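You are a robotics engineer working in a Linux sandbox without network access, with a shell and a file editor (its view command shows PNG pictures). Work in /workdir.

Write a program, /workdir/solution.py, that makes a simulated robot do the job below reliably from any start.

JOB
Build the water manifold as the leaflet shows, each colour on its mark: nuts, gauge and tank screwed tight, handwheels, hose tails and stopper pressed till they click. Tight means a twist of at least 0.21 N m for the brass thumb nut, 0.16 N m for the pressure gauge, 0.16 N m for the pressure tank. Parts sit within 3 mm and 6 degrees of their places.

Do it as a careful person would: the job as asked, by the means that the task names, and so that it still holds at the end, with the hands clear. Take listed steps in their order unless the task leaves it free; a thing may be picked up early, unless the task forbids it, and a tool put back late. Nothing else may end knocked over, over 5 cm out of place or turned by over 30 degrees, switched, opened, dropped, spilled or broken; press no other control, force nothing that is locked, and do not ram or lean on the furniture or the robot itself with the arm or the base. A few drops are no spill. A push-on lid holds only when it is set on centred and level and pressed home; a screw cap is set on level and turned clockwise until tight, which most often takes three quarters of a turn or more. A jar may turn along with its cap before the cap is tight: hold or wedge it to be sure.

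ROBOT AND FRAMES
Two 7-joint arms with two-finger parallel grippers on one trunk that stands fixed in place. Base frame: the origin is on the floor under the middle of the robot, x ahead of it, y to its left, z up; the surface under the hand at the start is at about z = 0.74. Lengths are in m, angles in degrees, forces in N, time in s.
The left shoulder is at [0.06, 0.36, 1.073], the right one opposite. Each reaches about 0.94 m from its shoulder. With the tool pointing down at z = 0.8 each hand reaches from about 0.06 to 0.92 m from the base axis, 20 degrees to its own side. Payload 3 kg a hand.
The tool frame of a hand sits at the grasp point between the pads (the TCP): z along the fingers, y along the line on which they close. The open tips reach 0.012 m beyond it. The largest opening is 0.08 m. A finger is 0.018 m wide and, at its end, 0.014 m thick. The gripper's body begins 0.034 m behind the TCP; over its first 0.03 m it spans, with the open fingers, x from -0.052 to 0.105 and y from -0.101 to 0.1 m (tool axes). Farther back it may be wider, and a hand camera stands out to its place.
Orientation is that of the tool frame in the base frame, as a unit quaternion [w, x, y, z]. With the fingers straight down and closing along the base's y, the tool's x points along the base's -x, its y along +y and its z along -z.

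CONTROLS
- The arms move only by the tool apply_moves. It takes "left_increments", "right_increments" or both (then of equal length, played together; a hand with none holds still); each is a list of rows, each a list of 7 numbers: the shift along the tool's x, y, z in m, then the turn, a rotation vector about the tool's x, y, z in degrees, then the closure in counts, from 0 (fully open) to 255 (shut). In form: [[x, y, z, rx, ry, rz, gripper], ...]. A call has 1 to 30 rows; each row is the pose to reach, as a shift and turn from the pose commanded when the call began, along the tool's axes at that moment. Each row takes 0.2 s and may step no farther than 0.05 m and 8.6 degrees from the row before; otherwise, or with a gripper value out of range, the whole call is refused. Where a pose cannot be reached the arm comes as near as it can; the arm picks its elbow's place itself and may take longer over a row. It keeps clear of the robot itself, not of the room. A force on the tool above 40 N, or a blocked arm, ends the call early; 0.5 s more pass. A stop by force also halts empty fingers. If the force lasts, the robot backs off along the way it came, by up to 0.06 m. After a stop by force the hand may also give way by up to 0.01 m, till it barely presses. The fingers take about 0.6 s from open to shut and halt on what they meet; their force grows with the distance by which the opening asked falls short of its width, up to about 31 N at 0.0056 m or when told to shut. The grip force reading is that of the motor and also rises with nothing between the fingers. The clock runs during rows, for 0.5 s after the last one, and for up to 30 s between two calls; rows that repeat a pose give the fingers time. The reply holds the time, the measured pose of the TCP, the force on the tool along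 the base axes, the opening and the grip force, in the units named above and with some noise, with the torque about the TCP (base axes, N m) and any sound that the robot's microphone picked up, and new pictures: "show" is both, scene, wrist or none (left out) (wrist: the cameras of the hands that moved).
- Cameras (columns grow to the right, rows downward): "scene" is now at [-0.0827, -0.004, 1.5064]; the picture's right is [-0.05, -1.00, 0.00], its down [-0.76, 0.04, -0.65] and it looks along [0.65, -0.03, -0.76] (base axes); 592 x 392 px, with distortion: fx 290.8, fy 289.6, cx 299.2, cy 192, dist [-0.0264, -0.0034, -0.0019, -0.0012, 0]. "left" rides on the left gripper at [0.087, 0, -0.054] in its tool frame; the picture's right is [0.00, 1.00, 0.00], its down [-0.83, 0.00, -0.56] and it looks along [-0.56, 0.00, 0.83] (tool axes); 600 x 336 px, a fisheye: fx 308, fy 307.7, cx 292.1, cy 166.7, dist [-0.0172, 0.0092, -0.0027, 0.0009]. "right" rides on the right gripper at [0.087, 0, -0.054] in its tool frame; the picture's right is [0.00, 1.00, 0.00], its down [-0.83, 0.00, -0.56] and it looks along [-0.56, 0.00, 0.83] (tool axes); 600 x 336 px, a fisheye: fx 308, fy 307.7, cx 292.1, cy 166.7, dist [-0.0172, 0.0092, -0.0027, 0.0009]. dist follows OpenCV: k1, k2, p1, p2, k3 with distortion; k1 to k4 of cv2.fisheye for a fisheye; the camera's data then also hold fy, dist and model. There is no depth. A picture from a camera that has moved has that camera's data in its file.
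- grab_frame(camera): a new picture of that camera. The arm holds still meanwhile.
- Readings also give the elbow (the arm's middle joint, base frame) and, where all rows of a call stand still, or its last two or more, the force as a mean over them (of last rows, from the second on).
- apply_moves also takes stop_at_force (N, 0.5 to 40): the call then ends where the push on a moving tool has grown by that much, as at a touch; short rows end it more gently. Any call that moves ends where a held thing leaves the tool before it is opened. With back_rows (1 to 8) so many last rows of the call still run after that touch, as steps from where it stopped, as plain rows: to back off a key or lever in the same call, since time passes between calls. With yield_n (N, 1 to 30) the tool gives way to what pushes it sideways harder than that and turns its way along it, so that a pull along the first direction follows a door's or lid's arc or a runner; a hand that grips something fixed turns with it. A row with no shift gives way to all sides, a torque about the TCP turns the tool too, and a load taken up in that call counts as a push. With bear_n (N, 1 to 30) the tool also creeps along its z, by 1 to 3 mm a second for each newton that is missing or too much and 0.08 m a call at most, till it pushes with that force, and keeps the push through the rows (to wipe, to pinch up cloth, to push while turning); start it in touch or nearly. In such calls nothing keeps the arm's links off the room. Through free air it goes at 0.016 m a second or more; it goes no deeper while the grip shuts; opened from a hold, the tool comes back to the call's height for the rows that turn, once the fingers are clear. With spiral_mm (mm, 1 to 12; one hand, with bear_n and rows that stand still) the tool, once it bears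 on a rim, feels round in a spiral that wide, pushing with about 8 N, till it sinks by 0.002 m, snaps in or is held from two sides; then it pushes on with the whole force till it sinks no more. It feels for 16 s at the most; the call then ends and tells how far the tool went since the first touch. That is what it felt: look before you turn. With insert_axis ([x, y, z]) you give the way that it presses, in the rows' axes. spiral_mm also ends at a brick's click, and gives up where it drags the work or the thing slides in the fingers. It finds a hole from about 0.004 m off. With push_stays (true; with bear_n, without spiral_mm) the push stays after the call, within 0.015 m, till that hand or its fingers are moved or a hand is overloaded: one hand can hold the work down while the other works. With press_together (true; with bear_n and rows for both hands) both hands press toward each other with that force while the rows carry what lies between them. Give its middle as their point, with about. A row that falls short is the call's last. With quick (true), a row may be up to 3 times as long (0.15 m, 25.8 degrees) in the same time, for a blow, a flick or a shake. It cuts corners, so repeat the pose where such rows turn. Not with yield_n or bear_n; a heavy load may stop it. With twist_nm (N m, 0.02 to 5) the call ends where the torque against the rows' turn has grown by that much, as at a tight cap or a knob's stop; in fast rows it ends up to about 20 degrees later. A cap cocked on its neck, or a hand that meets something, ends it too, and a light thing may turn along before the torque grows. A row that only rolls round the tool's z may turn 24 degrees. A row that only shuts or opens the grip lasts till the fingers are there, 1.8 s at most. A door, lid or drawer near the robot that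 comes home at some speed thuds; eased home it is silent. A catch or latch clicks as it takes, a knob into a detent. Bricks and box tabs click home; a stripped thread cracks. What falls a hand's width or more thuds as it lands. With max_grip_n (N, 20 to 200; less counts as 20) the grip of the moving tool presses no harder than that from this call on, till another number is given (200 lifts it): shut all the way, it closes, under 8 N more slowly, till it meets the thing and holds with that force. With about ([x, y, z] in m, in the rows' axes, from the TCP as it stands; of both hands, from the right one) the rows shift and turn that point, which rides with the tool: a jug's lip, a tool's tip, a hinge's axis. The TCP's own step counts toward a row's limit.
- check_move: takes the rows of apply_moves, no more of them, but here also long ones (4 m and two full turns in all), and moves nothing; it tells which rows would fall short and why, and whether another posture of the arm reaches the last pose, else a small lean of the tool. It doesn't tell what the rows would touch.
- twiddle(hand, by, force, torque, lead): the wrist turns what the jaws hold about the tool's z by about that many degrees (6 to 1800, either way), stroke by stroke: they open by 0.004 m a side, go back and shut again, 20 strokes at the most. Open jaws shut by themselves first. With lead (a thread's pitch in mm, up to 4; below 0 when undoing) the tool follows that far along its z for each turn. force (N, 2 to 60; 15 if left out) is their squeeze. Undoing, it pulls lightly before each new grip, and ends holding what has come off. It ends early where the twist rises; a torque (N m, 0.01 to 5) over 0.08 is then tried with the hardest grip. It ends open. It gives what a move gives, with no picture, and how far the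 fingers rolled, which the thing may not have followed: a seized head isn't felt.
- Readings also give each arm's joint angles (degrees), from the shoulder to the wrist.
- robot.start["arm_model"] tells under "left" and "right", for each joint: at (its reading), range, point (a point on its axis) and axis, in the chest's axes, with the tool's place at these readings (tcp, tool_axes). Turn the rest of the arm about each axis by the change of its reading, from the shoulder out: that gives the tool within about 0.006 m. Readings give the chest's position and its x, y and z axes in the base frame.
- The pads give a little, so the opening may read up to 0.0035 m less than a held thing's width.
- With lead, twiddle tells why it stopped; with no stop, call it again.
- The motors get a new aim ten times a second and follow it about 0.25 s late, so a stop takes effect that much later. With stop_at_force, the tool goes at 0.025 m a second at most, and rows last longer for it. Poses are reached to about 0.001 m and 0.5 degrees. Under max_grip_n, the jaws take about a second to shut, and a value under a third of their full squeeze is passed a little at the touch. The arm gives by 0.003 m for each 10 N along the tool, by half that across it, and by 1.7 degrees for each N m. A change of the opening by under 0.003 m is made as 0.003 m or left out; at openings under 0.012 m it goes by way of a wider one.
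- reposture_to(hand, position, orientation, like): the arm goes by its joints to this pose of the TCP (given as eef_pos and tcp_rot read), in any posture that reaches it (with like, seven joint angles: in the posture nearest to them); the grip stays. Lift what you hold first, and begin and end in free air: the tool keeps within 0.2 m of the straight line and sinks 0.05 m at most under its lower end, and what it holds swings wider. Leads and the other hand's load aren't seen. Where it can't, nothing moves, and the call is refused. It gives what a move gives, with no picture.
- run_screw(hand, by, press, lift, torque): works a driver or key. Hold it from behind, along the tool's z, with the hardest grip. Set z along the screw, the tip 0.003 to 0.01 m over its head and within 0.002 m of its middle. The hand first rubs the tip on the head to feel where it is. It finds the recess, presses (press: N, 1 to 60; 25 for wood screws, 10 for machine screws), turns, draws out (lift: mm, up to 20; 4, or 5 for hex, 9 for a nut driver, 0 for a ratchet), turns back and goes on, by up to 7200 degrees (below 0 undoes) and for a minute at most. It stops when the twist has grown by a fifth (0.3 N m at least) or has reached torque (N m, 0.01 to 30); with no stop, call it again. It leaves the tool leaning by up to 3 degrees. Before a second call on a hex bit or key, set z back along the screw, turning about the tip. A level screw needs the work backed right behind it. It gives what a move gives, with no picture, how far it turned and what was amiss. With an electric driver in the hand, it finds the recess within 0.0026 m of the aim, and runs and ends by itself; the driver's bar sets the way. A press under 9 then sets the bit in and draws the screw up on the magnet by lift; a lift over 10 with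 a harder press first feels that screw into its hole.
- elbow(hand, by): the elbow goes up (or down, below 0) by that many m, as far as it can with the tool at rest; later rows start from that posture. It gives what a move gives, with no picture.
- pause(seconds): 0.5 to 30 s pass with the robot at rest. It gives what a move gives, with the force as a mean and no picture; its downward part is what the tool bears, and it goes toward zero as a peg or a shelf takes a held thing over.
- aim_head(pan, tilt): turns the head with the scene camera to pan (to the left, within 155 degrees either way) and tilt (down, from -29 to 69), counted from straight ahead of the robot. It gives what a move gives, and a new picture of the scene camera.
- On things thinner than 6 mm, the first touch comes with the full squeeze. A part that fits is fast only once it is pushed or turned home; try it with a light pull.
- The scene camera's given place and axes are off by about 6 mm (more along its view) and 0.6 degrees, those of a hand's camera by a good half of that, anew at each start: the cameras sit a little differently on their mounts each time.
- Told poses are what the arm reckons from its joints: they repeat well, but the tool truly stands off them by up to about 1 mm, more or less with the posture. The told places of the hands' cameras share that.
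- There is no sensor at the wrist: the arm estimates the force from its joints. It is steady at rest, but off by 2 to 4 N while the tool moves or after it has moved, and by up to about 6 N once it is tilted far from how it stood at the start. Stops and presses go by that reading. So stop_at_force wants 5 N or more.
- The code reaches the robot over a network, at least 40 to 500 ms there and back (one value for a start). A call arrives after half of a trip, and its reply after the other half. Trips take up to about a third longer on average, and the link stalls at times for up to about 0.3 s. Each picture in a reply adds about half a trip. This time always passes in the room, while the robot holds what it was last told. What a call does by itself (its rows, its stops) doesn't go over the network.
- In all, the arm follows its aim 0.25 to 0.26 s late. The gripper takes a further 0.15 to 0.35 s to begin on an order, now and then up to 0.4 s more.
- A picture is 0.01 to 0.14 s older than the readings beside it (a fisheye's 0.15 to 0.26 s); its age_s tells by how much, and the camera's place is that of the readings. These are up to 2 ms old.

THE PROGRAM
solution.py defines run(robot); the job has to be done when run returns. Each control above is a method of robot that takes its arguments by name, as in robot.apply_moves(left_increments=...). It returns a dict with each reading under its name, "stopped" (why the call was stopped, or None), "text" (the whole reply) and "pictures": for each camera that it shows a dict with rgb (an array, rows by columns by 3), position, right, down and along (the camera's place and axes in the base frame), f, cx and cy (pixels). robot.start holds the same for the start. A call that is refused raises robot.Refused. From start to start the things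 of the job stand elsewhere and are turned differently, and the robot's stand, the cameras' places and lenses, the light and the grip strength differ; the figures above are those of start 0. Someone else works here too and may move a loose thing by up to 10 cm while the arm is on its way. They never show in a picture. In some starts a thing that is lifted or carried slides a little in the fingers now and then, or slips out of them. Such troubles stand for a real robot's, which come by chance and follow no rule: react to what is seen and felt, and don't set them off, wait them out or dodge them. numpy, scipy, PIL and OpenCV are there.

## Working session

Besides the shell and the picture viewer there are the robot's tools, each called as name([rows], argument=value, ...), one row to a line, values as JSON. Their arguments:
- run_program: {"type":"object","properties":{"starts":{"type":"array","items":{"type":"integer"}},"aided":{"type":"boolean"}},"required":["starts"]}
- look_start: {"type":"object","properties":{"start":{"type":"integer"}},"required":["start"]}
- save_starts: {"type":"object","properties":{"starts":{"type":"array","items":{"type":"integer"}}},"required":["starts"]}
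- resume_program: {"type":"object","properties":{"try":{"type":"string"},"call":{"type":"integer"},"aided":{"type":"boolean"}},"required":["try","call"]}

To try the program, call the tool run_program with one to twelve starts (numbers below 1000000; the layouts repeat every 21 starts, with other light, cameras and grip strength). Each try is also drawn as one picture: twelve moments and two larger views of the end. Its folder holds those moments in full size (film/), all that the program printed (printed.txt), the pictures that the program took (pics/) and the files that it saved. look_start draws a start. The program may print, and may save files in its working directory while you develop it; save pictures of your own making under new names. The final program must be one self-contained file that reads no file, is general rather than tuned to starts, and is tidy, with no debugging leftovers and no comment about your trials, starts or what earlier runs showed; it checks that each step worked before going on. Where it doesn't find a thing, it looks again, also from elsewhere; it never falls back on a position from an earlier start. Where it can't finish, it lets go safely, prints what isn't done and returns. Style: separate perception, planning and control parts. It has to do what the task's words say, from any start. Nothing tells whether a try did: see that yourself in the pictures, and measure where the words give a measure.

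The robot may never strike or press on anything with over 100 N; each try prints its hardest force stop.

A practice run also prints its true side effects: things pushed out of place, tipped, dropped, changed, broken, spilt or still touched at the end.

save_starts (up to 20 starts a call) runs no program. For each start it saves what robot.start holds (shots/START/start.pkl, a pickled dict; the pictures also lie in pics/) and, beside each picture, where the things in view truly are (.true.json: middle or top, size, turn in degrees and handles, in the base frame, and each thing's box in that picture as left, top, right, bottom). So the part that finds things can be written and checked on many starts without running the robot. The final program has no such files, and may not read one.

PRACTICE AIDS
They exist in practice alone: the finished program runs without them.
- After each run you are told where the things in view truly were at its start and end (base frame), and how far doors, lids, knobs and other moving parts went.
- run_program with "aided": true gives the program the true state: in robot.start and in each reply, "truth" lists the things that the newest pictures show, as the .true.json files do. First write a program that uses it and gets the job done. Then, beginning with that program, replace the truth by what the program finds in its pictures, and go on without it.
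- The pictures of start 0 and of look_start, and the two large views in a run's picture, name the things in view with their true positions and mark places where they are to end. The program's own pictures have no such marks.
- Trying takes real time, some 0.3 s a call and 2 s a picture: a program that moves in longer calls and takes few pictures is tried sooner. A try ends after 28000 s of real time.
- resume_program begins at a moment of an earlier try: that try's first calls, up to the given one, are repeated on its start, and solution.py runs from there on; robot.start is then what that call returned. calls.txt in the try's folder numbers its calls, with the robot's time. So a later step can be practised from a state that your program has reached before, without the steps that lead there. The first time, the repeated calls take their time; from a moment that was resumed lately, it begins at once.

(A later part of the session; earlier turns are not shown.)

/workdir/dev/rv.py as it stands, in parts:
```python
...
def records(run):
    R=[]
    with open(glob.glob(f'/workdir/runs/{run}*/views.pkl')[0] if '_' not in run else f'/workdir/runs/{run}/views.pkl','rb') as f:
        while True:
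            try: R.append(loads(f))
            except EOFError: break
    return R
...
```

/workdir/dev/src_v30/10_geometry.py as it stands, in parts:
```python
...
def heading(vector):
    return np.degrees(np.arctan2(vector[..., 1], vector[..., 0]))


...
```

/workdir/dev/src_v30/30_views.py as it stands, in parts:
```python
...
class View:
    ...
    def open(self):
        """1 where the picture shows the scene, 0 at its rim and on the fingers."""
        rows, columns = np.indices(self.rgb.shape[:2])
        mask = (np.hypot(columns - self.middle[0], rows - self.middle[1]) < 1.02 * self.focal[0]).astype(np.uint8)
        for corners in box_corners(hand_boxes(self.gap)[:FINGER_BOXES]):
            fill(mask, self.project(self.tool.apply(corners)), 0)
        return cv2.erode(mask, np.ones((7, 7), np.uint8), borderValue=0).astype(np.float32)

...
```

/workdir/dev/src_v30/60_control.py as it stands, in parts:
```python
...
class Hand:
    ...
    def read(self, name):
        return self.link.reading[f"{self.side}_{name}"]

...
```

```bash
cd /workdir; sed -n 330,670p dev/src/60_control.py
```

```text
            if block is None:
                continue
            views = [view for hand in self.hands[::-1]
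                     for view in self.views_from(hand, survey_poses(hand, block, attempt))]
            if self.take_in(views, block):
                return self.look_again([body for body in self.scene.loose if body.doubtful])
        raise Unfinished("the bench does not show what is needed")

    def take_in(self, views, block):
        close = [view for view in views if norm(view.pose.p - block.p) < 0.36]
        calibrations = {hand.side: hand.calibration for hand in self.hands}
        if {view.side for view in close} != set(SIDES):
            return False
        if self.scene:
            fit = fit_marks(self.scene, block, close, FLAT)
        else:
            fit = calibrate(calibrations, close, block)
            for side, calibration in calibrations.items():
                calibration.learn_fingers([view.calibrate(calibration) for view in views if view.side == side])
        say("survey agreement", round(fit.agreement, 2), fit.body.pose.p, heading(fit.body.pose.x))  #DBG
        views = [view.calibrate(calibrations[view.side]) for view in views]
        block = fit.body.pose
        board = fit.agreement > 0.5 and find_board(views, block)
        leaflet = board and find_leaflet(views, board)
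        if not leaflet:
            return False
        filled = self.scene.filled if self.scene else []
        self.scene = Scene(block, board, leaflet, filled, self.turned, self.hands, self.unconfirmed)
        self.planner = Planner(self.scene, self.hands)
        find_parts(self.scene, views)
        keep_survey(self, views)  #DBG
        return True

    def look_round(self, spot):
        return [view for aim in self.planner.lookouts(spot) for view in self.views_from(aim.hand, [aim.tool])]

    def search(self, spot):
        """Looks round a spot from two sides and brings the scene up to date."""
        if views := self.look_round(spot):
            if not follow_block(self.scene, views) and norm((spot - self.scene.block.p)[:2]) < 0.2:
                return self.survey()
            forget_moved(self.scene, views)
            find_parts(self.scene, views)
            keep_survey(self, views)  #DBG

    def look_again(self, bodies):
        """Finds these loose parts anew, from close by."""
        for body in bodies:
            if body in self.scene.loose and self.planner.lookouts(body.centre):
                self.scene.loose.remove(body)
                self.search(body.centre)

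    # ---- Handling

    def fetch(self, kind):
        aim = self.planner.fetch(kind)
        if aim is None:
            self.look_again([body for body in self.scene.loose if body.kind is kind])
            aim = self.planner.fetch(kind)
        if aim is None:
            nudge = first_found(self.planner.nudge(body) for body in self.scene.loose if body.kind is kind)
            return self.push(*nudge) if nudge else self.survey()
        hand, wanted = aim.hand, aim.body.kind is kind
        hand.opening = aim.opening
        view = self.hover(aim, aim.tool.backed(HOVER))
        body = confirm(aim.body, view, self.scene)
        self.scene.loose.remove(aim.body)
        if body is None:
            self.unconfirmed.append(aim.body)
            if not 3 <= self.scene.denials(aim.body) < MOST_DENIALS:
                raise Setback(hand, f"the {aim.body.kind.name} does not show where it was", aim.body.centre)
            body = aim.body   # other views keep showing it just there, so the fingers will tell
        self.scene.loose.append(body)
        if moved := forget_moved(self.scene, [view]):
            self.aim = None
            raise Setback(hand, f"the {moved[0].kind.name} has moved", moved[0].centre)
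        if aim := self.planner.grip(body, wanted=wanted):
            self.pick_up(aim)

    def push(self, start, end):
        hand = start.hand
        hand.opening = 0
        self.hover(start, start.tool.backed(HOVER))
        if hand.feel(start.tool, 9, 5 * MM):
            raise Setback(hand, "the hand met something", start.tool.p)
        self.scene.loose.remove(start.body)
        hand.feel(end.tool, 8, 4 * MM)
        clear = hand.tool.shifted(5 * MM * unit(start.tool.p - end.tool.p))
        hand.follow([clear] + line(clear, clear.backed(HOVER), 20 * MM))
        self.search(end.body.centre)

    def pick_up(self, aim):
        self.aim, hand = aim, aim.hand
        say("pick", describe(aim))  #DBG
        hand.opening = aim.opening
        hand.go(self.travel(hand, aim.tool.backed(HOVER), aim) + [aim.tool.backed(0.045)] * 2)
        self.reach_in(aim)
        self.scene.loose.remove(aim.body)
        hand.go(line(hand.tool, hand.tool.shifted(0.03 * UP), 8 * MM))

    @staticmethod
    def reach_in(aim):
        hand = aim.hand
        touched = hand.feel(aim.tool, 8, 5 * MM)
        if not hand.tool.is_near(aim.tool, 4 * MM if touched else 6 * MM, 3):
            raise Setback(hand, "the hand met something", aim.tool.p)
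        if not touched:
            hand.settle(aim.tool)
        hand.take(aim)

    def hand_over(self, give, take):
        giver, taker = give.hand, take.hand
        views = [self.hover(give, give.tool)]
        self.aim, taker.opening = take, take.opening
        views.append(taker.look(self.travel(taker, take.tool.backed(HOVER), take, alone=False)))
        keep(self, views[-1], take)  #DBG
        giver.load = see_load(giver.load, views, self.scene)
        take = replace(take, tool=giver.held.pose @ take.load.pose.inverse())
        taker.go(line(taker.tool, take.tool.backed(0.05)) + [take.tool.backed(0.05)])
        self.reach_in(take)
        giver.let_go(give.opening, HOVER)

    def set_down(self, hand):
        aim = self.planner.resting_place(hand, hand.load)
        if aim is None:
            raise Unfinished(f"there is no free place for the {hand.load.kind.name}")
        hand.load = see_load(hand.load, [self.hover(aim, aim.tool.shifted(0.03 * UP))], self.scene)
        goal = aim.body.pose @ hand.load.pose.inverse()
        hand.go(line(hand.tool, goal.shifted(0.012 * UP)))
        hand.feel(goal.shifted(-8 * MM * UP), 5, 1.5 * MM)
        self.scene.loose.append(hand.held)
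        hand.let_go(aim.opening, 0.05)

    def seat(self, aim, slot):
        hand, kind = aim.hand, slot.kind
        view = self.hover(aim, over_slot(aim.tool, kind))
        self.clicks_before, self.turned[slot] = self.link.clicks, 0
        for attempt in range(3):
            self.line_up(hand, slot, view)
            for force in (7, 13):
                if not self.has_entered(hand, slot):
                    hand.feel(self.holding(hand, slot, kind.entered - 6 * MM), force, 2 * MM)
            if not self.has_entered(hand, slot):
                keep(self, hand.look(), aim)  #DBG
                if misjudged := self.foot_height(hand) > kind.touch + 1.2 * MM:
                    line_of_sight = hand.camera.p - hand.load.pose.apply(kind.middle)   # which a view leaves least sure
                    self.learn_from_touch(hand, slot, line_of_sight, 4 * MM)
                if attempt or not misjudged:
                    self.feel_in(hand, slot)
            if self.has_entered(hand, slot):
                if kind.is_tippy:
                    self.start_thread(hand, slot)
                self.scene.filled.append(slot)
                return hand.let_go(aim.opening, 0.035)
            rise = max(kind.touch + 12 * MM - self.foot_height(hand), 5 * MM)
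            view = hand.look(line(hand.tool, hand.tool.shifted(rise * UP), 8 * MM))
            keep(self, view, aim)  #DBG
        raise Setback(hand, f"the {kind.name} did not go in")

    def feel_in(self, hand, slot):
        """Feels for the slot. A disc that is far off its pin tips in the fingers as if it sank, so it is taken anew."""
        strayed = hand.feel_for_hole() > 3 * MM and slot not in self.retaken
        if slot.kind.is_disc and (strayed or not self.has_entered(hand, slot)):
            self.retaken.append(slot)
            hand.load = replace(hand.load, doubtful=True)
            raise Setback(hand, f"the {slot.kind.name} is not where it seemed to be in the hand")

    def line_up(self, hand, slot, view):
        """Brings the held part just over its slot, by where the view shows the two."""
        for _ in range(3):
            hand.load = see_load(hand.load, [view], self.scene)
            if not follow_block(self.scene, [view], [hand.held]):
                raise Setback(hand, "the block does not show where it was", self.scene.block.p)
            goal = self.holding(hand, slot, slot.kind.touch + 4 * MM)
            over_goal = goal.shifted((hand.tool.p[2] - goal.p[2]) * UP)
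            if hand.tool.is_near(over_goal, 3 * MM, 0.3 if slot.kind is PLATE else 3):
                break
            view = hand.look(line(hand.tool, goal.shifted(4 * MM * UP)))
            keep(self, view, self.aim)  #DBG
        if slot.kind.is_tippy:
            self.stand_beside(hand, slot)
        elif hand.feel(goal, 9, 5 * MM):
            self.learn_from_touch(hand, slot, UP @ hand.tool.R, 20 * MM)
            raise Setback(hand, f"the {slot.kind.name} hangs lower than it seemed to")
        hand.settle(self.holding(hand, slot, slot.kind.touch + 4 * MM))

    def stand_beside(self, hand, slot):
        """Stands the held part next to its shallow hole for a moment, to feel its height and see where its foot is."""
        aside = beside(slot, self.scene.block)
        hand.go(line(hand.tool, self.holding(hand, slot, self.foot_height(hand)).shifted(aside)))
        if hand.feel(self.holding(hand, slot, -20 * MM).shifted(aside), 7, 2 * MM):
            self.learn_from_touch(hand, slot, UP @ hand.tool.R, 20 * MM)
            view = hand.look()
            keep(self, view, self.aim)  #DBG
            follow_block(self.scene, [view], [hand.held])
            hand.load = see_foot(hand.load, view, self.scene)
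        clear = hand.tool.shifted(5 * MM * UP)
        hand.go([clear] * 2 + line(clear, self.holding(hand, slot, 5 * MM), 10 * MM))

    def learn_from_touch(self, hand, slot, direction, limit):
        """Shifts the load along a direction in the tool frame, so that it touches where the hand has felt it do."""
        excess = np.clip(self.foot_height(hand) - slot.kind.touch, -limit, limit)
        say("touch excess %.1f" % (excess / MM))  #DBG
        shift = -excess * direction / max(UP @ hand.tool.R @ direction, 0.7 * norm(direction))
        hand.load = replace(hand.load, pose=hand.load.pose.shifted(shift))

    def holding(self, hand, slot, height):
        """The pose of the hand that holds its part upright over the slot, with the foot at this height."""
        place, part = slot.pose(self.scene.block, height), hand.held.pose
        if slot.kind is PLATE:
            axes = place.R @ turn(UP, 180 * (part.x @ place.x < 0))
        else:
            axes = swing(part.z, UP) @ part.R
        return Pose(place.p, axes) @ hand.load.pose.inverse()

    def foot_height(self, hand):
        return hand.held.pose.p[2] - self.scene.block.p[2]

    def has_entered(self, hand, slot):
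        kind = slot.kind
        say("height %.1f entered %.1f off" % (self.foot_height(hand) / MM, kind.entered / MM), (hand.held.pose.p - slot.pose(self.scene.block, 0).p)[:2] / MM)  #DBG
        return self.foot_height(hand) < kind.lodged

    def start_thread(self, hand, slot):
        """Screws the held part in by a first stroke, and tries with a light pull whether the thread has caught."""
        start, axis = hand.tool, hand.held.pose.p
        stroke = [start.turned(turn(-UP, angle), axis).shifted(-slot.kind.pitch * angle / 360 * UP)
                  for angle in np.linspace(0, FIRST_STROKE, int(FIRST_STROKE / ROW_TURN) + 2)]
        hand.follow([pose.shifted(-1.5 * MM * UP) for pose in stroke[:-1]] + stroke[-1:], twist_nm=TWIST_GUARD)
        self.turned[slot] = FIRST_STROKE
        rest = hand.tool
        hand.feel(rest.shifted(5 * MM * UP), 6, MM)
        say("pull rise %.1f" % ((hand.tool.p[2] - rest.p[2]) / MM), "sank %.1f" % ((start.p[2] - rest.p[2]) / MM))  #DBG
        if hand.tool.p[2] > rest.p[2] + 3 * MM:
            raise Setback(hand, f"the thread of the {slot.kind.name} did not catch")
        hand.go([rest])

    # ---- Making fast

    def finish(self, slot):
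        """Presses or screws home a part that is in its slot; tells whether it then sits as it should."""
        kind = slot.kind
        height, width, _ = kind.grips[0] if kind.turns else (0, 0, 0)
        tcp, opening = (height + 2) * MM, opening_for(width * MM, 10 * MM)
        if not kind.turns:
            tcp, opening = kind.length + FINGER_REACH, 0
        aim = self.planner.over(slot, kind.seated + tcp, opening)
        if aim is None:
            raise Unfinished(f"no hand gets at the {slot}")
        aim.hand.opening = opening
        proud = self.inspect(slot, self.hover(aim, aim.tool.backed(0.05)))
        if kind.turns:
            tight = self.screw(aim.hand, slot, tcp, opening)
            view = aim.hand.look(line(aim.hand.tool, aim.hand.tool.backed(0.05)))
            return self.inspect(slot, view) < SEAT_TOLERANCE and tight
        if kind.clicks:
            return self.press(aim.hand, slot, tcp, (34, 38))
        return proud < SEAT_TOLERANCE or self.press(aim.hand, slot, tcp, (14,))

    def inspect(self, slot, view):
        """How far the part stands proud of its seat; a part that does not show there is looked for from elsewhere."""
        follow_block(self.scene, [view])
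        share, proud = see_slot(slot, [view], self.scene)
        keep(self, view, self.aim)  #DBG
        if share > 0.3:
            return proud
        spot = slot.pose(self.scene.block, 0).p
        views = self.look_round(spot)
        if views and follow_block(self.scene, views) and see_slot(slot, views, self.scene)[0] < 0.3:
            self.scene.filled.remove(slot)
        raise Setback(self.aim.hand, f"the {slot.kind.name} does not show in its place", spot)

    def press(self, hand, slot, tcp, forces):
        """Presses with the shut fingertips until the part clicks; tells whether it did or else feels seated."""
        seat = Pose(slot.pose(self.scene.block, slot.kind.seated + tcp).p, hand.tool.R)
        hand.go(line(hand.tool, seat.backed(slot.kind.lodged - slot.kind.seated + 0.01)))
        if not hand.feel(seat.backed(-10 * MM), 6, 2 * MM) and hand.tool.p[2] < seat.p[2] - 6 * MM:
            self.scene.filled.remove(slot)
            self.turned.pop(slot)
            raise Setback(hand, f"the fingers found no {slot.kind.name} in its place", seat.p)
        say("press from %.1f" % ((hand.tool.p[2] - seat.p[2]) / MM))  #DBG
        for force in forces:
            if self.link.clicks == self.clicks_before or not slot.kind.clicks:
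                hand.feel(seat.backed(-0.016), force, MM)
                say("press to %.1f" % ((hand.tool.p[2] - seat.p[2]) / MM), self.link.clicks - self.clicks_before)  #DBG
        proud = hand.tool.p[2] - seat.p[2]
        hand.go(line(hand.tool, seat.backed(0.025)))
        return self.link.clicks > self.clicks_before or proud < (0.5 * MM if slot.kind.clicks else SEAT_TOLERANCE)

    def screw(self, hand, slot, tcp, opening):
        """Runs the part down its thread in long strokes, then tightens it; tells whether it took the torque."""
        kind, stalls = slot.kind, 0
        while True:
            to_go = 360 * kind.turns - 60 - self.turned[slot]
            hand.roll(hand.chain.roll_range(hand.joints)[0], opening)
            height = max(kind.entered - kind.pitch * self.turned[slot] / 360, kind.seated)
            place = slot.pose(self.scene.block, height + tcp).p
            goal = Pose(place, tool_axes(spin_of(hand.tool.R))) @ hand.calibration.fingers
            if not hand.tool.is_near(goal, 5 * MM, 5):
                hand.go(line(hand.tool, goal.backed(0.03)))
                if hand.feel(goal, 9, 5 * MM):
                    raise Setback(hand, f"the fingers met the {kind.name}")
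            hand.settle(goal)
            if to_go < 30 or stalls > 2:
                break
            stroke = min(to_go, hand.chain.roll_range(hand.joints)[1])
            rolled = hand.roll(stroke, 0, twist_nm=TWIST_GUARD, max_grip_n=20)
            self.turned[slot] += rolled
            stalls += rolled != stroke
        margins = (0.06,) * (4 + int(max(to_go, 0) / 180)) + (0.04, 0.02)
        return any(hand.tighten(kind.torque + margin, kind.pitch) for margin in margins)

    # ---- Leaving

    def leave(self):
        """Puts down what is still held and takes both hands clear of the work."""
        for hand in self.hands:
            for action in (self.set_down, self.park) if hand.load else (self.park,):
                try:
                    action(hand)
                except (Setback, Unfinished, self.link.robot.Refused) as trouble:
                    print(f"The {hand.side} hand could not get clear: {trouble}.")


def run(robot):
    assembler = Assembler(robot)
    assembler = resume(assembler, robot)  #DBG
    try:
        assembler.build()
    except Exception as trouble:   # whatever it is, the hands still have to get clear
        say(traceback.format_exc())  #DBG
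        print(f"Stopped: {trouble}.")
    assembler.leave()
    left = [str(slot) for slot in SLOTS if slot not in assembler.done]
    print("Not done: " + "; ".join(left) + "." if left else "The manifold is built.")
```

```bash
cd /workdir; for r in runs/030_*; do echo == $r; grep -E "SETBACK|leant|out of reach|REFUSED" $r/log.txt | cut -c1-170 | head -12; tail -2 $r/calls.txt | cut -c1-120; done; cat dev/debug.py
```

```text
== runs/030_start126
549 1421.5 s check_move
550 1425.5 s apply_moves
== runs/030_start127
 118   217 SETBACK the keeper plate slipped out of the hand
 149   271 SETBACK the thumb nut slipped out of the hand
 161   291 SETBACK the fingers missed the thumb nut
576 1312.3 s check_move
577 1316.5 s apply_moves
== runs/030_start128
 543  1157 SETBACK the pressure tank slipped out of the hand
598 1283.0 s check_move
599 1285.6 s apply_moves
== runs/030_start129
 187   424 SETBACK the thumb nut does not show where it was
 379   927 SETBACK the blanking stopper slipped out of the hand
602 1433.5 s check_move
603 1437.1 s apply_moves
== runs/030_start130
 400   985 SETBACK the arm cannot get there
567 1418.1 s check_move
568 1421.7 s apply_moves
== runs/030_start131

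# ---- development only
import sys, pickle, time, io, os, traceback
T0 = time.time()
NOW = [0.0, 0]
np.set_printoptions(precision=2, suppress=True, linewidth=220)
def say(*a):
    with open('log.txt', 'a') as f: print('%4d %5.0f' % (NOW[1], NOW[0]), *a, file=f)
SKIP = ('hardest press', 'left_', 'right_', 'time_s', 'chest', 'head pan', 'left joints allow', 'right joints allow', 'stops so far', '{', 'stopped', 'truth')
TRUTH = [None]
def log_call(control, a, r):
    NOW[0] = r['time_s']; NOW[1] += 1
    if r.get('truth'): TRUTH[0] = r['truth']
    k = a.get('hand') or ('left' if 'left_increments' in a else 'right')
    ex = [l[:160] for l in r['text'].split('\n') if l and not l.startswith(SKIP)]
    opts = {x: y for x, y in a.items() if 'incr' not in x and x not in ('show', 'hand', 'insert_axis')}
    R = Rotation.from_quat(np.roll(r[k + '_tcp_rot'], -1)).as_matrix()
    with open('calls.log', 'a') as f:
        print(NOW[1], r['time_s'], round(time.time() - T0), k[0], control, len(a.get(k + '_increments', [])), opts, r[k + '_eef_pos'], 'spin %.1f tilt %.1f' % (spin_of(R), angle_between(R[:, 2], -UP)), 'gap', r[k + '_finger_gap'], 'F', r[k + '_wrist_force'], 'T', r[k + '_wrist_torque'], 'q', r[k + '_joint angles'], 'elb', r[k + '_elbow'], (r['stopped'] or '')[:140], ex, file=f)
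    if ex or (r['stopped'] and 'as much as was asked' not in r['stopped']): say('   >', control, opts, (r['stopped'] or '')[:140], ex)
def log_check(rows, r):
    NOW[1] += 1
    if any('fall short' in k for k in r): say('   check:', r['text'][:400].replace('\n', ' | '))
def describe(a):
    return '%s %s (%.3f %.3f %.3f) spin %.0f tilt %.0f open %.0f cost %.0f' % (a.hand.side[0].upper(), a.body.kind.name + ' t%.0f y%.0f' % (a.body.tilt, heading(a.body.pose.z)) if a.body else '', *a.tool.p, spin_of(a.tool.R), slant_of(a.tool), a.opening * 1000, a.cost) + (' SWIVEL' if a.swivel else '')
def _table():
    t = {'c:' + k: v for k, v in globals().items() if isinstance(v, type) and v.__module__ == Pose.__module__}
    t.update({'k:' + k.name: k for k in ROUND_PARTS + [PLATE, MARKS, BLOCK, FOOT]}); t.update({'s:%d' % i: s for i, s in enumerate(SLOTS)}); return t
class _P(pickle.Pickler):
    def persistent_id(s, o):
        if hasattr(o, 'apply_moves') and not isinstance(o, type): return 'robot'
        return s.ids.get(id(o))
    def reducer_override(s, o):
        if isinstance(o, (View, Body)):
            return (object.__new__, (type(o),), {k: v for k, v in o.__dict__.items() if k not in ('odds', 'shades', 'open', 'skin')})
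        return NotImplemented
def dumps(o, f):
    p = _P(f, 4); p.ids = {id(v): k for k, v in _table().items()}; p.dump(o)
def loads(f, robot=None):
    u = type('U', (pickle.Unpickler,), {'persistent_load': lambda s, i: robot if i == 'robot' else _table()[i]})(f); return u.load()
def _lean(scene):
    s = Scene(scene.block, scene.board, scene.leaflet, list(scene.filled)); s.loose = [Body(b.kind, b.pose) for b in scene.loose]; return s
def keep(job, view, aim):
    with open('views.pkl', 'ab') as f:
        dumps(dict(call=NOW[1], where=traceback.extract_stack(limit=3)[0].name + '/' + traceback.extract_stack(limit=2)[0].name, view=view, scene=_lean(job.scene), loads={h.side: h.load for h in job.hands}, tools={h.side: h.tool for h in job.hands}, tool=aim and aim.tool, body=aim and aim.body, truth=TRUTH[0]), f)
def keep_survey(job, views):
    say('scene:', ' | '.join('%s %s t%.0f y%.0f' % (b.kind.name, (b.centre * 1000).round().astype(int), b.tilt, heading(b.pose.z)) for b in job.scene.loose), 'MISSING', [k.name for k in job.scene.missing()])
    with open('views.pkl', 'ab') as f: dumps(dict(call=NOW[1], where='survey', views=views, scene=_lean(job.scene), truth=TRUTH[0]), f)
def checkpoint(job, slot):
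    say('=====', slot, 'real %.0f' % (time.time() - T0))
    reading = job.link.reading; job.link.reading = None
    with open('ckpt_%d.pkl' % NOW[1], 'wb') as f: dumps((job, NOW[1]), f)
    job.link.reading = reading
    if STOP_AT and STOP_AT in slot.kind.name: raise Unfinished('stop')
def resume(job, robot):
    if not RESUME: return job
    with open(RESUME, 'rb') as f: job, NOW[1] = loads(f, robot)
    job.link.reading = robot.start; job.build = lambda: [(checkpoint(job, s), job.install(s)) for s in SLOTS if s not in job.done]
    return job
SETBACKS = [0]
def count_setback(setback):
    say('SETBACK', setback); SETBACKS[0] += 1
    if SETBACKS[0] > MAXSET: raise Unfinished('too many setbacks (dev)')tail: cannot open 'runs/030_start131/calls.txt' for reading: No such file or directory
```

```bash
cd /workdir; sed -n 1,400p runs/030_start127/log.txt | awk '$1>=95 && $1<=200' | cut -c1-230 | grep -v "scene:" | head -70; grep -n "WIDEST_OPENING" dev/src/*.py
```

```text
  96   179 block ag 1.00 n 393 [ 0.3  -0.08 -0.08] -0.08
  96   179 slot red cartridge at +26 mm along the block ag 0.37 n 35 share 0.76 [0.08 0.07 0.17]
  96   179 ===== red cartridge at +78 mm along the block real 337
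  96   179 aim L red cartridge t0 y-91 (0.502 0.425 0.794) spin -0 tilt 0 open 27 cost 6
  98   183 confirm red cartridge ag 0.77 share 0.69 shift [ 0.1  -0.09 -0.01]
  98   183 pick L red cartridge t0 y-176 (0.502 0.424 0.794) spin -0 tilt 0 open 27 cost 5
 104   192 aim L  (0.551 -0.055 0.819) spin -56 tilt 0 open 25 cost 4
 106   196 load red cartridge firm 0.37 slid 0.37 ag 0.80 n 48 was [-0.26  0.   44.56] [-0. -0. -1.] is [-0.66 -0.21 44.05] [-0.  0. -1.]
 106   196 block ag 1.00 n 267 [-0.15  0.07  0.06] 0.05
 107   198 height 4.3 entered -24.0 off [-0.12  0.01]
 108   203 height -23.5 entered -24.0 off [0.64 0.28]
 108   203 height -23.5 entered -24.0 off [0.64 0.28]
 108   203 height -23.5 entered -24.0 off [0.64 0.28]
 109   204 aim L  (0.551 -0.055 0.847) spin -50 tilt 0 open 0 cost 2
 111   206 block ag 1.00 n 330 [0.13 0.12 0.52] -0.06
 111   206 slot red cartridge at +78 mm along the block ag 0.22 n 21 share 0.75 [ 0.13  0.13 -0.88]
 111   206 ===== keeper plate at +0 mm along the block real 384
 111   206 aim L keeper plate t0 y-94 (0.447 0.022 0.769) spin -90 tilt 7 open 48 cost 12
 113   209 confirm keeper plate ag 0.86 share 0.93 shift [ 0.29  0.33 -0.04]
 113   209 pick L keeper plate t0 y-91 (0.447 0.023 0.769) spin -89 tilt 7 open 48 cost 12
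 118   217    > apply_moves {} stopped in row 4 (left hand): the held thing left the tool; the commanded pose is now the measured one []
 118   217 SETBACK the keeper plate slipped out of the hand
 123   224 block ag 0.95 n 182 [-0.51 -0.38 -0.43] -0.36
 123   224 plate 0.75 0.87 [0.45 0.02 0.76] 0.11842679040039593
 123   224 aim L keeper plate t0 y-90 (0.448 0.022 0.768) spin -89 tilt 7 open 48 cost 14
 125   228 confirm keeper plate ag 0.93 share 0.93 shift [ 0.07 -0.52 -0.07]
 125   228 pick L keeper plate t0 y-125 (0.448 0.022 0.768) spin -89 tilt 7 open 48 cost 13
 130   235 aim L  (0.549 0.023 0.819) spin -90 tilt 7 open 46 cost 4
 132   238 load keeper plate firm 0.38 slid 0.37 ag 0.80 n 109 was [ 0.49 -0.73 12.13] [ 0.    0.12 -0.99] is [ 0.05  0.38 12.19] [ 0.    0.12 -0.99]
 132   238 block ag 0.98 n 118 [ 0.38 -0.39 -0.27] 0.32
 133   240 load keeper plate firm 0.36 slid 0.41 ag 0.79 n 108 was [ 0.05  0.38 12.19] [ 0.    0.12 -0.99] is [ 0.36  0.05 12.19] [ 0.    0.12 -0.99]
 133   240 block ag 1.00 n 126 [-0.06  0.47 -0.15] 0.03
 134   241 load keeper plate firm 0.34 slid 0.36 ag 0.81 n 109 was [ 0.36  0.05 12.19] [ 0.    0.12 -0.99] is [ 0.02  0.5  12.14] [ 0.01  0.12 -0.99]
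 134   241 block ag 1.00 n 128 [ 0.2  -0.31  0.18] 0.03
 136   244 height 41.1 entered 8.0 off [ 0.21 -0.44]
 137   249 height 7.5 entered 8.0 off [0.02 0.23]
 137   249 height 7.5 entered 8.0 off [0.02 0.23]
 137   249 height 7.5 entered 8.0 off [0.02 0.23]
 138   250 aim L  (0.550 0.023 0.824) spin -90 tilt 0 open 0 cost 2
 140   252 block ag 0.99 n 185 [-0.27  0.09 -0.1 ] -0.05
 140   252 slot keeper plate at +0 mm along the block ag 0.28 n 46 share 0.49 [ 0.04  0.13 -1.11]
 140   252 ===== thumb nut at -134 mm along the block real 471
 140   252 aim R thumb nut t0 y-91 (0.561 -0.382 0.764) spin -0 tilt 0 open 45 cost 7
 144   262 confirm thumb nut ag 0.88 share 0.91 shift [-0.77  0.29 -0.01]
 144   262 pick R thumb nut t0 y-3 (0.560 -0.381 0.764) spin 0 tilt 0 open 45 cost 6
 149   271    > apply_moves {} stopped in row 4 (right hand): the held thing left the tool; the commanded pose is now the measured one []
 149   271 SETBACK the thumb nut slipped out of the hand
 154   277 block ag 0.92 n 111 [-0.28 -0.29  0.3 ] 0.01
 154   277 aim R thumb nut t0 y18 (0.561 -0.382 0.764) spin -0 tilt 0 open 45 cost 6
 156   282 confirm thumb nut ag 0.89 share 0.93 shift [-0.23 -0.25 -0.01]
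 156   282 pick R thumb nut t0 y16 (0.561 -0.382 0.764) spin -0 tilt 0 open 45 cost 6
 161   291 SETBACK the fingers missed the thumb nut
 166   297 block ag 0.91 n 112 [ 0.2  -0.06  0.09] 0.02
 166   297 aim R thumb nut t0 y29 (0.592 -0.347 0.764) spin 60 tilt 0 open 45 cost 6
 168   305 confirm thumb nut ag 0.88 share 0.92 shift [-0.21 -0.11 -0.01]
 168   305 pick R thumb nut t0 y68 (0.592 -0.347 0.764) spin 60 tilt 0 open 45 cost 5
 173   314 aim R  (0.549 0.156 0.833) spin 60 tilt 0 open 43 cost 7
 175   318 load thumb nut firm 0.32 slid 0.30 ag 0.98 n 41 was [-0.71  0.   15.05] [-0.  0. -1.] is [ 1.12 -0.51 17.95] [-0.02  0.   -1.  ]
 175   318 block ag 0.97 n 155 [-0.94  0.23 -0.9 ] 0.03
 176   320 height 34.2 entered 19.3 off [-0.15 -0.18]
 177   321 height 29.8 entered 19.3 off [-0.15 -0.39]
 178   323 height 28.1 entered 19.3 off [0.7  0.75]
 180   330    > apply_moves {'bear_n': 12, 'spiral_mm': 4} stopped in row 2 (right hand): it sank and bears again, or is held from two sides; the commanded pose is now the measured one ['the right tool went since the first touch: 
 181   332 height 19.8 entered 19.3 off [-0.51 -0.37]
 181   332 height 19.8 entered 19.3 off [-0.51 -0.37]
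 182   334 aim R  (0.548 0.157 0.828) spin 90 tilt 0 open 39 cost 8
 184   336 block ag 1.00 n 90 [-0.47 -0.24  0.5 ] -0.12
 184   336 slot thumb nut at -134 mm along the block ag 0.76 n 55 share 0.89 [0.28 0.04 5.1 ]
dev/src/20_shapes.py:247:FINGER_BOXES, FINGER_REACH, WIDEST_OPENING = 6, 12 * MM, 80 * MM
dev/src/50_planning.py:212:    return min(width + slack, WIDEST_OPENING)
dev/src/60_control.py:91:        rows, previous, closure = [], np.zeros(3), int(round(255 * (1 - self.opening / WIDEST_OPENING)))
```

```bash
cd /workdir; cat dev/t_job.py; cat > /tmp/blk.py <<'E'
import sys
sys.argv=[sys.argv[0]]+sys.argv[1:]
exec(open('/workdir/dev/t_job.py').read().split("if __name__")[0])
E
cat dev/rv.py | head -40
```

```text
exec(open('dev/rv.py').read().split("if __name__")[0])
import re
def job_at(run,call):
    job,_=loads(open(f'/workdir/runs/{run}/ckpt_{call}.pkl','rb')); reading={}
    for l in open(f'/workdir/runs/{run}/calls.log'):
        if int(l.split()[0])>call: break
        side='left' if l.split()[3]=='l' else 'right'; q=[float(x) for x in re.search(r' q \[(.*?)\]',l).group(1).split(',')]
        h=next(h for h in job.hands if h.side==side); p,R,_,_=h.chain.forward(np.radians(q)[None])
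        reading.update({side+'_joint angles':q,side+'_eef_pos':p[0],side+'_tcp_rot':np.roll(Rotation.from_matrix(R[0]).as_quat(),1),side+'_finger_gap':float(re.search(r'gap (\S+)',l).group(1))})
    job.link.reading=reading; return job
if __name__=='__main__':
  for run,call,kind in (('026_start100',477,HANDWHEELS[RED]),('026_start91',504,TANK),('026_start93',451,GAUGE)):
    job=job_at(run,call); P=job.planner; P.start_afresh()
    for i in range(4):
        t=time.time(); a=P.fetch(kind)
        if not a: print(run,None); break
        print(run,describe(a),'arm room %.0f'%(Obstacles(job.scene).forearm_room(a.forearm)*1000),'%.1fs'%(time.time()-t)); P.refuse(a)
exec(open('/workdir/dev/lib.py').read())
exec(open('/workdir/dev/debug.py').read().replace("def say(*a):","def _say(*a):").replace("def keep(","def _keep("))
def records(run):
    R=[]
    with open(glob.glob(f'/workdir/runs/{run}*/views.pkl')[0] if '_' not in run else f'/workdir/runs/{run}/views.pkl','rb') as f:
        while True:
            try: R.append(loads(f))
            except EOFError: break
    return R
def held(r): return [Body(l.kind,r['tools'][s]@l.pose) for s,l in r.get('loads',{}).items() if l]
def full(r,view=None,scale=1,extra=()):
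    v=view or r['view']; S=r['scene']
    im=draw(v,[Body(MARKS,S.block)]+[S.installed(s) for s in S.filled]+S.loose+held(r)+list(extra),215/v.white.mean(),scale)
    cv2.putText(im,'%d %s'%(r['call'],r['where']),(5,15),0,0.5,(255,255,255),1); return im
if __name__=='__main__':
    R=records(sys.argv[1]); want=[int(a) for a in sys.argv[2:]]
    if not want: print([(r['call'],r['where']) for r in R])
    else: sheet([full(r,v) for r in R if r['call'] in want for v in r.get('views',[r.get('view')])],'/workdir/v/a.png',2 if len(want)<5 else 3)
```

```bash
cd /workdir; export OMP_NUM_THREADS=1; cat > dev/t_blk.py <<'E'
exec(open('/workdir/dev/rv.py').read().split("if __name__")[0])
for run in sys.argv[1:]:
    last=None
    print('==',run)
    for r in records(run):
        b=r['scene'].block; now=np.r_[b.p[:2]*1000, heading(b.x)]
        if last is None or np.abs(now-last).max()>1.5:
            print(r['call'],r['where'],now.round(1)); last=now
E
python3 dev/t_blk.py 030_start126 030_start127 030_start128 030_start129 030_start130
```

```text
== 030_start126
46 survey [557.2  -9.7 -90. ]
393 finish/hover [557.6  -7.8 -89.8]
436 finish/inspect [556.   -8.6 -90.4]
== 030_start127
46 survey [579.7  23.2 -89.6]
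547 seat/line_up [578.8  10.2 -89.1]
== 030_start128
46 survey [549.7 -26.1  92. ]
233 finish/inspect [550.3 -27.9  92. ]
512 finish/inspect [551.9 -28.1  92.2]
== 030_start129
46 survey [457.   38.7 -90. ]
586 finish/hover [456.3  37.2 -89.9]
586 finish/inspect [458.   37.5 -90. ]
== 030_start130
46 survey [ 608.4 -107.7  -89.9]
434 advance/seat [ 610.1 -107.6  -90.2]
484 finish/inspect [ 609.5 -109.2  -90. ]
```

```bash
cd /workdir; awk '$1>=520 && $1<=560' runs/030_start127/log.txt | cut -c1-200 | grep -v "scene:"; awk '$1>=526 && $1<=548' runs/030_start127/calls.log | sed 's/ q \[.*elb \[[^]]*\]//' | cut -c1-230
```

```text
 524  1190 confirm pressure tank ag 0.85 share 0.96 shift [-0.01  0.49 -0.03]
 524  1190 pick R pressure tank t94 y-21 (0.764 -0.269 0.765) spin -21 tilt 0 open 66 cost 23
 530  1202 aim R  (0.492 0.000 0.950) spin 90 tilt 47 open 60 cost 0
 537  1214 load pressure tank firm 0.51 slid 0.54 ag 0.61 n 119 was [54.98  0.   -4.07] [-1.   -0.    0.07] is [55.5  -0.03 -1.66] [-1.   -0.    0.03]
 542  1223 aim L  (0.611 -0.111 0.877) spin 16 tilt 0 open 64 cost 4
 546  1231 load pressure tank firm 0.45 slid 0.45 ag 0.71 n 50 was [-0.2   0.   85.57] [ 0.  0. -1.] is [-1.14 -1.06 84.71] [-0.01  0.   -1.  ]
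 546  1231 block ag 0.81 n 181 [ -1.36 -12.18   0.34] 0.36
 547  1233 load pressure tank firm 0.37 slid 0.52 ag 0.78 n 45 was [-1.14 -1.06 84.71] [-0.01  0.   -1.  ] is [-0.76 -1.44 84.59] [-0.01  0.   -1.  ]
 547  1233 block ag 0.94 n 176 [ 0.19 -0.2  -0.29] 0.01
 549  1237 touch excess -1.1
 550  1238 block ag 0.92 n 147 [0.19 0.05 0.42] -0.02
 550  1238 foot: body ag 0.75 [-0.44 -1.   83.51] [-0.01  0.   -1.  ] was [-0.78 -1.43 83.49] foot 9 of 9 [-0.49 -0.98 83.51]
 552  1241 height 3.7 entered -7.5 off [-0.83 -0.16]
 553  1243 height -7.9 entered -7.5 off [-0.1   0.52]
 553  1243 height -7.9 entered -7.5 off [-0.1   0.52]
 553  1243 height -7.9 entered -7.5 off [-0.1   0.52]
 555  1250 pull rise 0.0 sank 0.7
 557  1253 aim L  (0.611 -0.124 0.875) spin -140 tilt 0 open 60 cost 5
 559  1255 block ag 0.89 n 132 [ 0.36 -0.95 -0.96] -0.02
 559  1255 slot pressure tank at +134 mm along the block ag 0.83 n 109 share 0.82 [-0.07  0.    3.38]
526 1194.5 2382 r apply_moves 3 {} [0.7637, -0.2705, 0.8106] spin -21.3 tilt 0.7 gap 0.0665 F [-0.8, 1.1, 1.1] T [-0.01, 0.09, -0.05]  []
527 1196.9 2383 r apply_moves 9 {'stop_at_force': 8} [0.7651, -0.2701, 0.767] spin -21.3 tilt 0.2 gap 0.0665 F [0.3, 0.5, 2.6] T [-0.05, 0.05, -0.02]  []
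528 1198.0 2385 r apply_moves 2 {} [0.7652, -0.2699, 0.7662] spin -21.3 tilt 0.2 gap 0.0665 F [-0.1, 0.6, 2.4] T [-0.09, -0.05, -0.04]  []
529 1200.1 2387 r apply_moves 2 {'max_grip_n': 200} [0.765, -0.2697, 0.7661] spin -20.9 tilt 0.4 gap 0.049 F [-0.3, 0.7, 1.5] T [-0.05, 0.03, 0.02]  []
530 1201.6 2389 r apply_moves 4 {} [0.7648, -0.2701, 0.7959] spin -20.9 tilt 0.2 gap 0.049 F [-0.7, 0.6, -0.3] T [-0.11, -0.06, -0.08]  []
532 1203.7 2392 r apply_moves 5 {} [0.763, -0.2709, 1.0165] spin -20.9 tilt 0.5 gap 0.049 F [-0.6, 0.3, -1.6] T [-0.09, 0.1, -0.01]  []
533 1207.8 2398 r reposture_to 0 {'position': [0.4921766182380701, 0.0, 1.0159975892338233], 'orientation': [-0.2819581706287232, 0.6484593973538488, -0.6484593973525729, -0.28195817062877465], 'like': [33.35520766167231, 0.616029
535 1209.4 2401 r apply_moves 4 {} [0.4927, -0.0008, 0.95] spin 90.0 tilt 47.2 gap 0.049 F [-2.1, 0.4, -1.9] T [0.16, -0.2, -0.23]  []
537 1213.8 2408 l apply_moves 17 {} [0.4916, 0.0741, 1.0181] spin 89.7 tilt 46.6 gap 0.0643 F [0.0, -2.3, 3.3] T [0.36, -0.02, 0.0]  []
538 1215.3 2410 l apply_moves 2 {} [0.4918, 0.0545, 1.0072] spin 89.9 tilt 44.9 gap 0.0643 F [-0.2, -3.0, 2.0] T [0.43, 0.06, 0.01]  []
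539 1218.1 2413 l apply_moves 11 {'stop_at_force': 8} [0.4931, 0.0192, 0.9706] spin 89.9 tilt 44.9 gap 0.0643 F [-0.6, -2.8, 2.5] T [0.41, 0.08, 0.36]  []
540 1219.2 2414 l apply_moves 2 {} [0.4924, 0.02, 0.9715] spin 89.9 tilt 44.5 gap 0.0643 F [0.0, -1.9, 2.0] T [0.27, -0.04, 0.09]  []
541 1221.1 2416 l apply_moves 2 {'max_grip_n': 200} [0.4922, 0.02, 0.9716] spin 90.1 tilt 44.5 gap 0.0477 F [-0.5, -1.9, 1.7] T [0.28, -0.1, 0.15]  []
542 1223.4 2419 r apply_moves 6 {} [0.4926, -0.0523, 0.9982] spin 89.9 tilt 47.2 gap 0.06 F [-1.3, 1.2, -0.2] T [0.04, 0.0, -0.29]  []
544 1226.9 2425 r apply_moves 13 {} [0.5403, -0.3993, 1.2209] spin 20.0 tilt 0.3 gap 0.06 F [-1.8, 2.3, 0.6] T [-0.3, -0.02, -0.06]  []
546 1231.1 2435 l apply_moves 16 {} [0.6116, -0.1126, 0.9073] spin 15.9 tilt 0.3 gap 0.0477 F [1.5, -3.4, 0.5] T [0.5, 0.27, 0.03]  []
547 1232.9 2439 l apply_moves 3 {} [0.6078, -0.1232, 0.892] spin 15.9 tilt 0.5 gap 0.0477 F [1.2, -1.7, 1.7] T [0.28, 0.2, 0.09]  []
548 1234.3 2442 l apply_moves 1 {} [0.6093, -0.1398, 0.8929] spin 15.9 tilt 0.7 gap 0.0477 F [0.5, -1.9, 1.5] T [0.26, 0.24, 0.02]  []
```

```bash
cd /workdir; awk '$1>=470 && $1<=525' runs/030_start127/log.txt | cut -c1-200 | grep -v "scene:"; awk '$1>=488 && $1<=526' runs/030_start127/calls.log | sed 's/ q \[.*elb \[[^]]*\]//' | cut -c1-200
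```

```text
 471  1055 block ag 0.92 n 199 [0.1  0.07 0.4 ] -0.07
 471  1055 slot red handwheel at +78 mm along the block ag 0.83 n 79 share 0.98 [ 0.16 -0.22  2.97]
 473  1059 press from 0.9
 474  1063    > apply_moves {'stop_at_force': 34} stopped in row 17 (left hand): the force on the tool changed by as much as was asked; the commanded pose now lies on the row's line, as far  ['heard: 
 474  1063 press to -0.3 1
 475  1064 ===== pressure gauge at -134 mm along the block real 2168
 475  1064 aim L pressure gauge t0 y85 (0.695 0.324 0.796) spin 60 tilt 0 open 57 cost 3
 477  1068 confirm pressure gauge ag 0.64 share 0.87 shift [ 0.64 -1.14  0.  ]
 477  1068 pick L pressure gauge t0 y60 (0.696 0.323 0.796) spin 45 tilt 0 open 57 cost 2
 483  1078 aim L  (0.609 0.156 0.839) spin 11 tilt 0 open 55 cost 1
 485  1080 load pressure gauge firm 0.34 slid 0.28 ag 0.83 n 71 was [-0.15  0.   47.36] [ 0.  0. -1.] is [-0.31 -0.23 46.19] [-0.01 -0.02 -1.  ]
 485  1080 block ag 0.99 n 129 [ 0.22  0.08 -0.46] -0.0
 487  1085 touch excess 1.4
 488  1086 block ag 0.99 n 113 [-0.05  0.01  0.05] 0.01
 488  1086 foot: body ag 0.78 [-0.88  0.11 47.34] [-0.03 -0.03 -1.  ] was [-0.3  -0.19 47.54] foot 11 of 11 [-1.42  0.27 47.34]
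 490  1089 height 4.3 entered -7.5 off [ 0.95 -0.41]
 491  1091 height -7.2 entered -7.5 off [-0.43  0.43]
 491  1091 height -7.2 entered -7.5 off [-0.43  0.43]
 491  1091 height -7.2 entered -7.5 off [-0.43  0.43]
 493  1097 pull rise -0.0 sank 0.6
 495  1100 aim L  (0.609 0.157 0.836) spin -160 tilt 0 open 51 cost 1
 497  1102 block ag 0.80 n 163 [-0.14 -0.02  0.52] 0.12
 497  1102 slot pressure gauge at -134 mm along the block ag 0.50 n 82 share 0.36 [ 0.06 -0.19  4.11]
 515  1162    > twiddle {'by': 180, 'force': 25, 'torque': 0.22, 'lead': 1.5000000000000002} the force on the tool changed by as much as was asked; the commanded pose is now the measured one ['fingers
 516  1176    > twiddle {'by': 180, 'force': 25, 'torque': 0.22, 'lead': 1.5000000000000002} the twist at the wrist rose to the torque asked for ['fingers rolled: 1.0', 'strokes: 2']
 517  1178 block ag 0.55 n 33 [ -2.08 -12.06  -0.28] 0.03
 517  1178 slot pressure gauge at -134 mm along the block ag 0.09 n 15 share 0.35 [ 0.07 -0.03 -5.99]
 517  1178 ===== pressure tank at +134 mm along the block real 2356
 517  1178 aim R pressure tank t91 y-21 (0.765 -0.270 0.764) spin -21 tilt 0 open 66 cost 24
 524  1190 confirm pressure tank ag 0.85 share 0.96 shift [-0.01  0.49 -0.03]
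 524  1190 pick R pressure tank t94 y-21 (0.764 -0.269 0.765) spin -21 tilt 0 open 66 cost 23
488 1086.4 2206 l apply_moves 3 {} [0.608, 0.1717, 0.8465] spin 10.6 tilt 1.8 gap 0.0413 F [1.1, -1.5, 1.4] T [0.31, 0.29, 0.05]  []
489 1088.1 2210 l apply_moves 4 {} [0.6067, 0.1569, 0.8508] spin 10.7 tilt 2.0 gap 0.0413 F [0.7, 0.1, 1.1] T [0.12, 0.2, 0.0]  []
490 1089.2 2211 l apply_moves 2 {} [0.607, 0.1561, 0.8506] spin 10.7 tilt 2.8 gap 0.0413 F [1.2, -0.3, 0.4] T [0.23, 0.22, 0.06]  []
491 1091.3 2214 l apply_moves 9 {'stop_at_force': 7} [0.6061, 0.1568, 0.8391] spin 10.7 tilt 2.2 gap 0.0413 F [0.9, -1.3, 1.7] T [0.48, 0.09, 0.11] stopped in row 8 (left hand): the force on the tool 
492 1096.6 2227 l apply_moves 23 {'twist_nm': 0.35} [0.6106, 0.1575, 0.8385] spin -159.4 tilt 2.1 gap 0.0413 F [-2.3, 3.0, 0.1] T [0.31, -0.06, -0.06]  []
493 1097.4 2228 l apply_moves 6 {'stop_at_force': 6} [0.6106, 0.1575, 0.8385] spin -159.5 tilt 2.1 gap 0.0413 F [-0.6, 1.2, -0.2] T [0.28, 0.08, 0.02] stopped in row 1 (left hand): the force on the to
494 1098.2 2230 l apply_moves 1 {} [0.6106, 0.1575, 0.8385] spin -159.5 tilt 2.1 gap 0.0413 F [-1.1, 3.2, 0.4] T [0.29, 0.08, -0.03]  []
495 1100.3 2232 l apply_moves 4 {} [0.6121, 0.1543, 0.873] spin -159.6 tilt 2.1 gap 0.0553 F [0.1, -2.2, -1.1] T [0.3, 0.17, -0.14]  []
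497 1101.8 2235 l apply_moves 3 {} [0.6105, 0.1564, 0.886] spin -159.6 tilt 0.3 gap 0.0513 F [0.0, -1.6, -0.4] T [0.33, -0.02, -0.07]  []
498 1105.3 2238 l apply_moves 13 {} [0.6102, 0.1567, 0.8863] spin 82.4 tilt 0.4 gap 0.0513 F [1.5, -0.5, 0.6] T [0.28, -0.03, 0.01]  []
499 1106.2 2238 l apply_moves 1 {} [0.6095, 0.1557, 0.8696] spin 82.0 tilt 0.1 gap 0.0513 F [0.6, -2.5, 2.1] T [0.48, 0.09, 0.08]  []
500 1108.0 2239 l apply_moves 6 {'stop_at_force': 9} [0.6095, 0.1559, 0.8397] spin 82.5 tilt 0.4 gap 0.0513 F [0.1, -0.9, 1.6] T [0.2, 0.18, 0.11]  []
501 1112.1 2247 l apply_moves 14 {'twist_nm': 0.35, 'max_grip_n': 20} [0.6094, 0.1565, 0.839] spin 166.3 tilt 0.1 gap 0.0408 F [0.3, 0.6, 0.7] T [0.24, 0.04, -0.06]  []
502 1115.9 2251 l apply_moves 14 {} [0.6101, 0.1555, 0.8403] spin 75.0 tilt 0.5 gap 0.0508 F [0.7, -1.5, 0.0] T [0.35, 0.15, 0.19]  []
503 1117.0 2252 l apply_moves 2 {} [0.6091, 0.1563, 0.8381] spin 74.3 tilt 0.5 gap 0.0508 F [0.7, -3.0, 0.1] T [0.32, 0.01, 0.06]  []
504 1118.0 2253 l apply_moves 2 {} [0.6093, 0.1554, 0.8385] spin 75.3 tilt 0.2 gap 0.0508 F [1.0, -2.1, 0.1] T [0.24, 0.27, 0.1]  []
505 1122.7 2264 l apply_moves 14 {'twist_nm': 0.35, 'max_grip_n': 20} [0.6102, 0.1564, 0.8373] spin 165.7 tilt 0.4 gap 0.0409 F [2.9, 0.5, 0.7] T [0.35, -0.08, 0.05]  []
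506 1126.3 2267 l apply_moves 14 {} [0.6094, 0.1548, 0.8386] spin 74.5 tilt 0.2 gap 0.0509 F [-0.3, -1.3, 1.0] T [0.19, 0.01, -0.09]  []
507 1127.4 2268 l apply_moves 2 {} [0.6093, 0.1566, 0.8375] spin 73.9 tilt 0.0 gap 0.0509 F [1.0, -1.8, 1.1] T [0.29, 0.16, 0.12]  []
508 1128.4 2269 l apply_moves 2 {} [0.6096, 0.1553, 0.8374] spin 74.4 tilt 0.5 gap 0.0509 F [1.5, -1.1, 1.6] T [0.3, 0.26, 0.17]  []
509 1132.5 2280 l apply_moves 14 {'twist_nm': 0.35, 'max_grip_n': 20} [0.6102, 0.1562, 0.8367] spin 165.3 tilt 0.6 gap 0.0408 F [3.2, 2.2, 0.9] T [-0.04, 0.11, 0.2]  []
510 1136.9 2286 l apply_moves 14 {} [0.6092, 0.1554, 0.8376] spin 74.4 tilt 0.3 gap 0.0508 F [1.2, -2.6, 1.5] T [0.46, 0.22, -0.06]  []
511 1137.9 2288 l apply_moves 2 {} [0.6094, 0.156, 0.8362] spin 74.2 tilt 0.4 gap 0.0508 F [0.4, -1.9, 1.5] T [0.29, 0.2, 0.12]  []
512 1140.0 2292 l apply_moves 4 {'twist_nm': 0.35, 'max_grip_n': 20} [0.6087, 0.1562, 0.8359] spin 38.3 tilt 0.3 gap 0.0409 F [-2.5, -2.3, 2.1] T [0.4, 0.23, -0.01]  []
513 1142.3 2295 l apply_moves 5 {} [0.61, 0.156, 0.8367] spin 98.1 tilt 0.3 gap 0.0509 F [0.7, -2.6, 2.2] T [0.38, -0.01, 0.05]  []
514 1143.3 2296 l apply_moves 2 {} [0.6087, 0.1559, 0.8355] spin 97.5 tilt 0.5 gap 0.0509 F [0.6, -1.7, 0.7] T [0.37, 0.14, 0.02]  []
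515 1162.5 2326 l twiddle 0 {'by': 180, 'force': 25, 'torque': 0.22, 'lead': 1.5000000000000002} [0.609, 0.1576, 0.8401] spin 88.3 tilt 0.5 gap 0.08 F [1.6, -1.4, 1.9] T [0.28, 0.23, 0.02] the force o
516 1176.2 2353 l twiddle 0 {'by': 180, 'force': 25, 'torque': 0.22, 'lead': 1.5000000000000002} [0.6077, 0.1569, 0.8398] spin 85.9 tilt 0.6 gap 0.0614 F [1.1, -2.0, 0.0] T [0.37, 0.2, 0.0] the twist 
517 1177.6 2356 l apply_moves 4 {} [0.6076, 0.1567, 0.8901] spin 85.9 tilt 0.6 gap 0.0614 F [1.7, -2.0, 0.6] T [0.27, 0.24, -0.03]  []
519 1181.8 2363 l apply_moves 2 {} [0.607, 0.1564, 0.9599] spin 85.9 tilt 0.6 gap 0.0614 F [0.6, -2.1, 0.3] T [0.45, 0.08, 0.06]  []
520 1185.5 2367 l reposture_to 0 {'position': [0.54, 0.4, 1.22], 'orientation': [-1.7365589620710143e-07, 0.1736481776666716, 0.9848077530117458, 9.848515270297596e-07], 'like': [-4.743822854363924, -
522 1186.5 2368 l apply_moves 1 {} [0.5408, 0.4, 1.2208] spin -19.9 tilt 0.3 gap 0.0614 F [0.8, -3.9, 1.9] T [0.4, 0.03, -0.03]  []
524 1190.2 2372 r apply_moves 14 {} [0.7661, -0.2706, 0.8356] spin -20.7 tilt 0.3 gap 0.0665 F [-1.2, 1.3, 0.0] T [-0.2, -0.05, 0.1]  []
526 1194.5 2382 r apply_moves 3 {} [0.7637, -0.2705, 0.8106] spin -21.3 tilt 0.7 gap 0.0665 F [-0.8, 1.1, 1.1] T [-0.01, 0.09, -0.05]  []
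```

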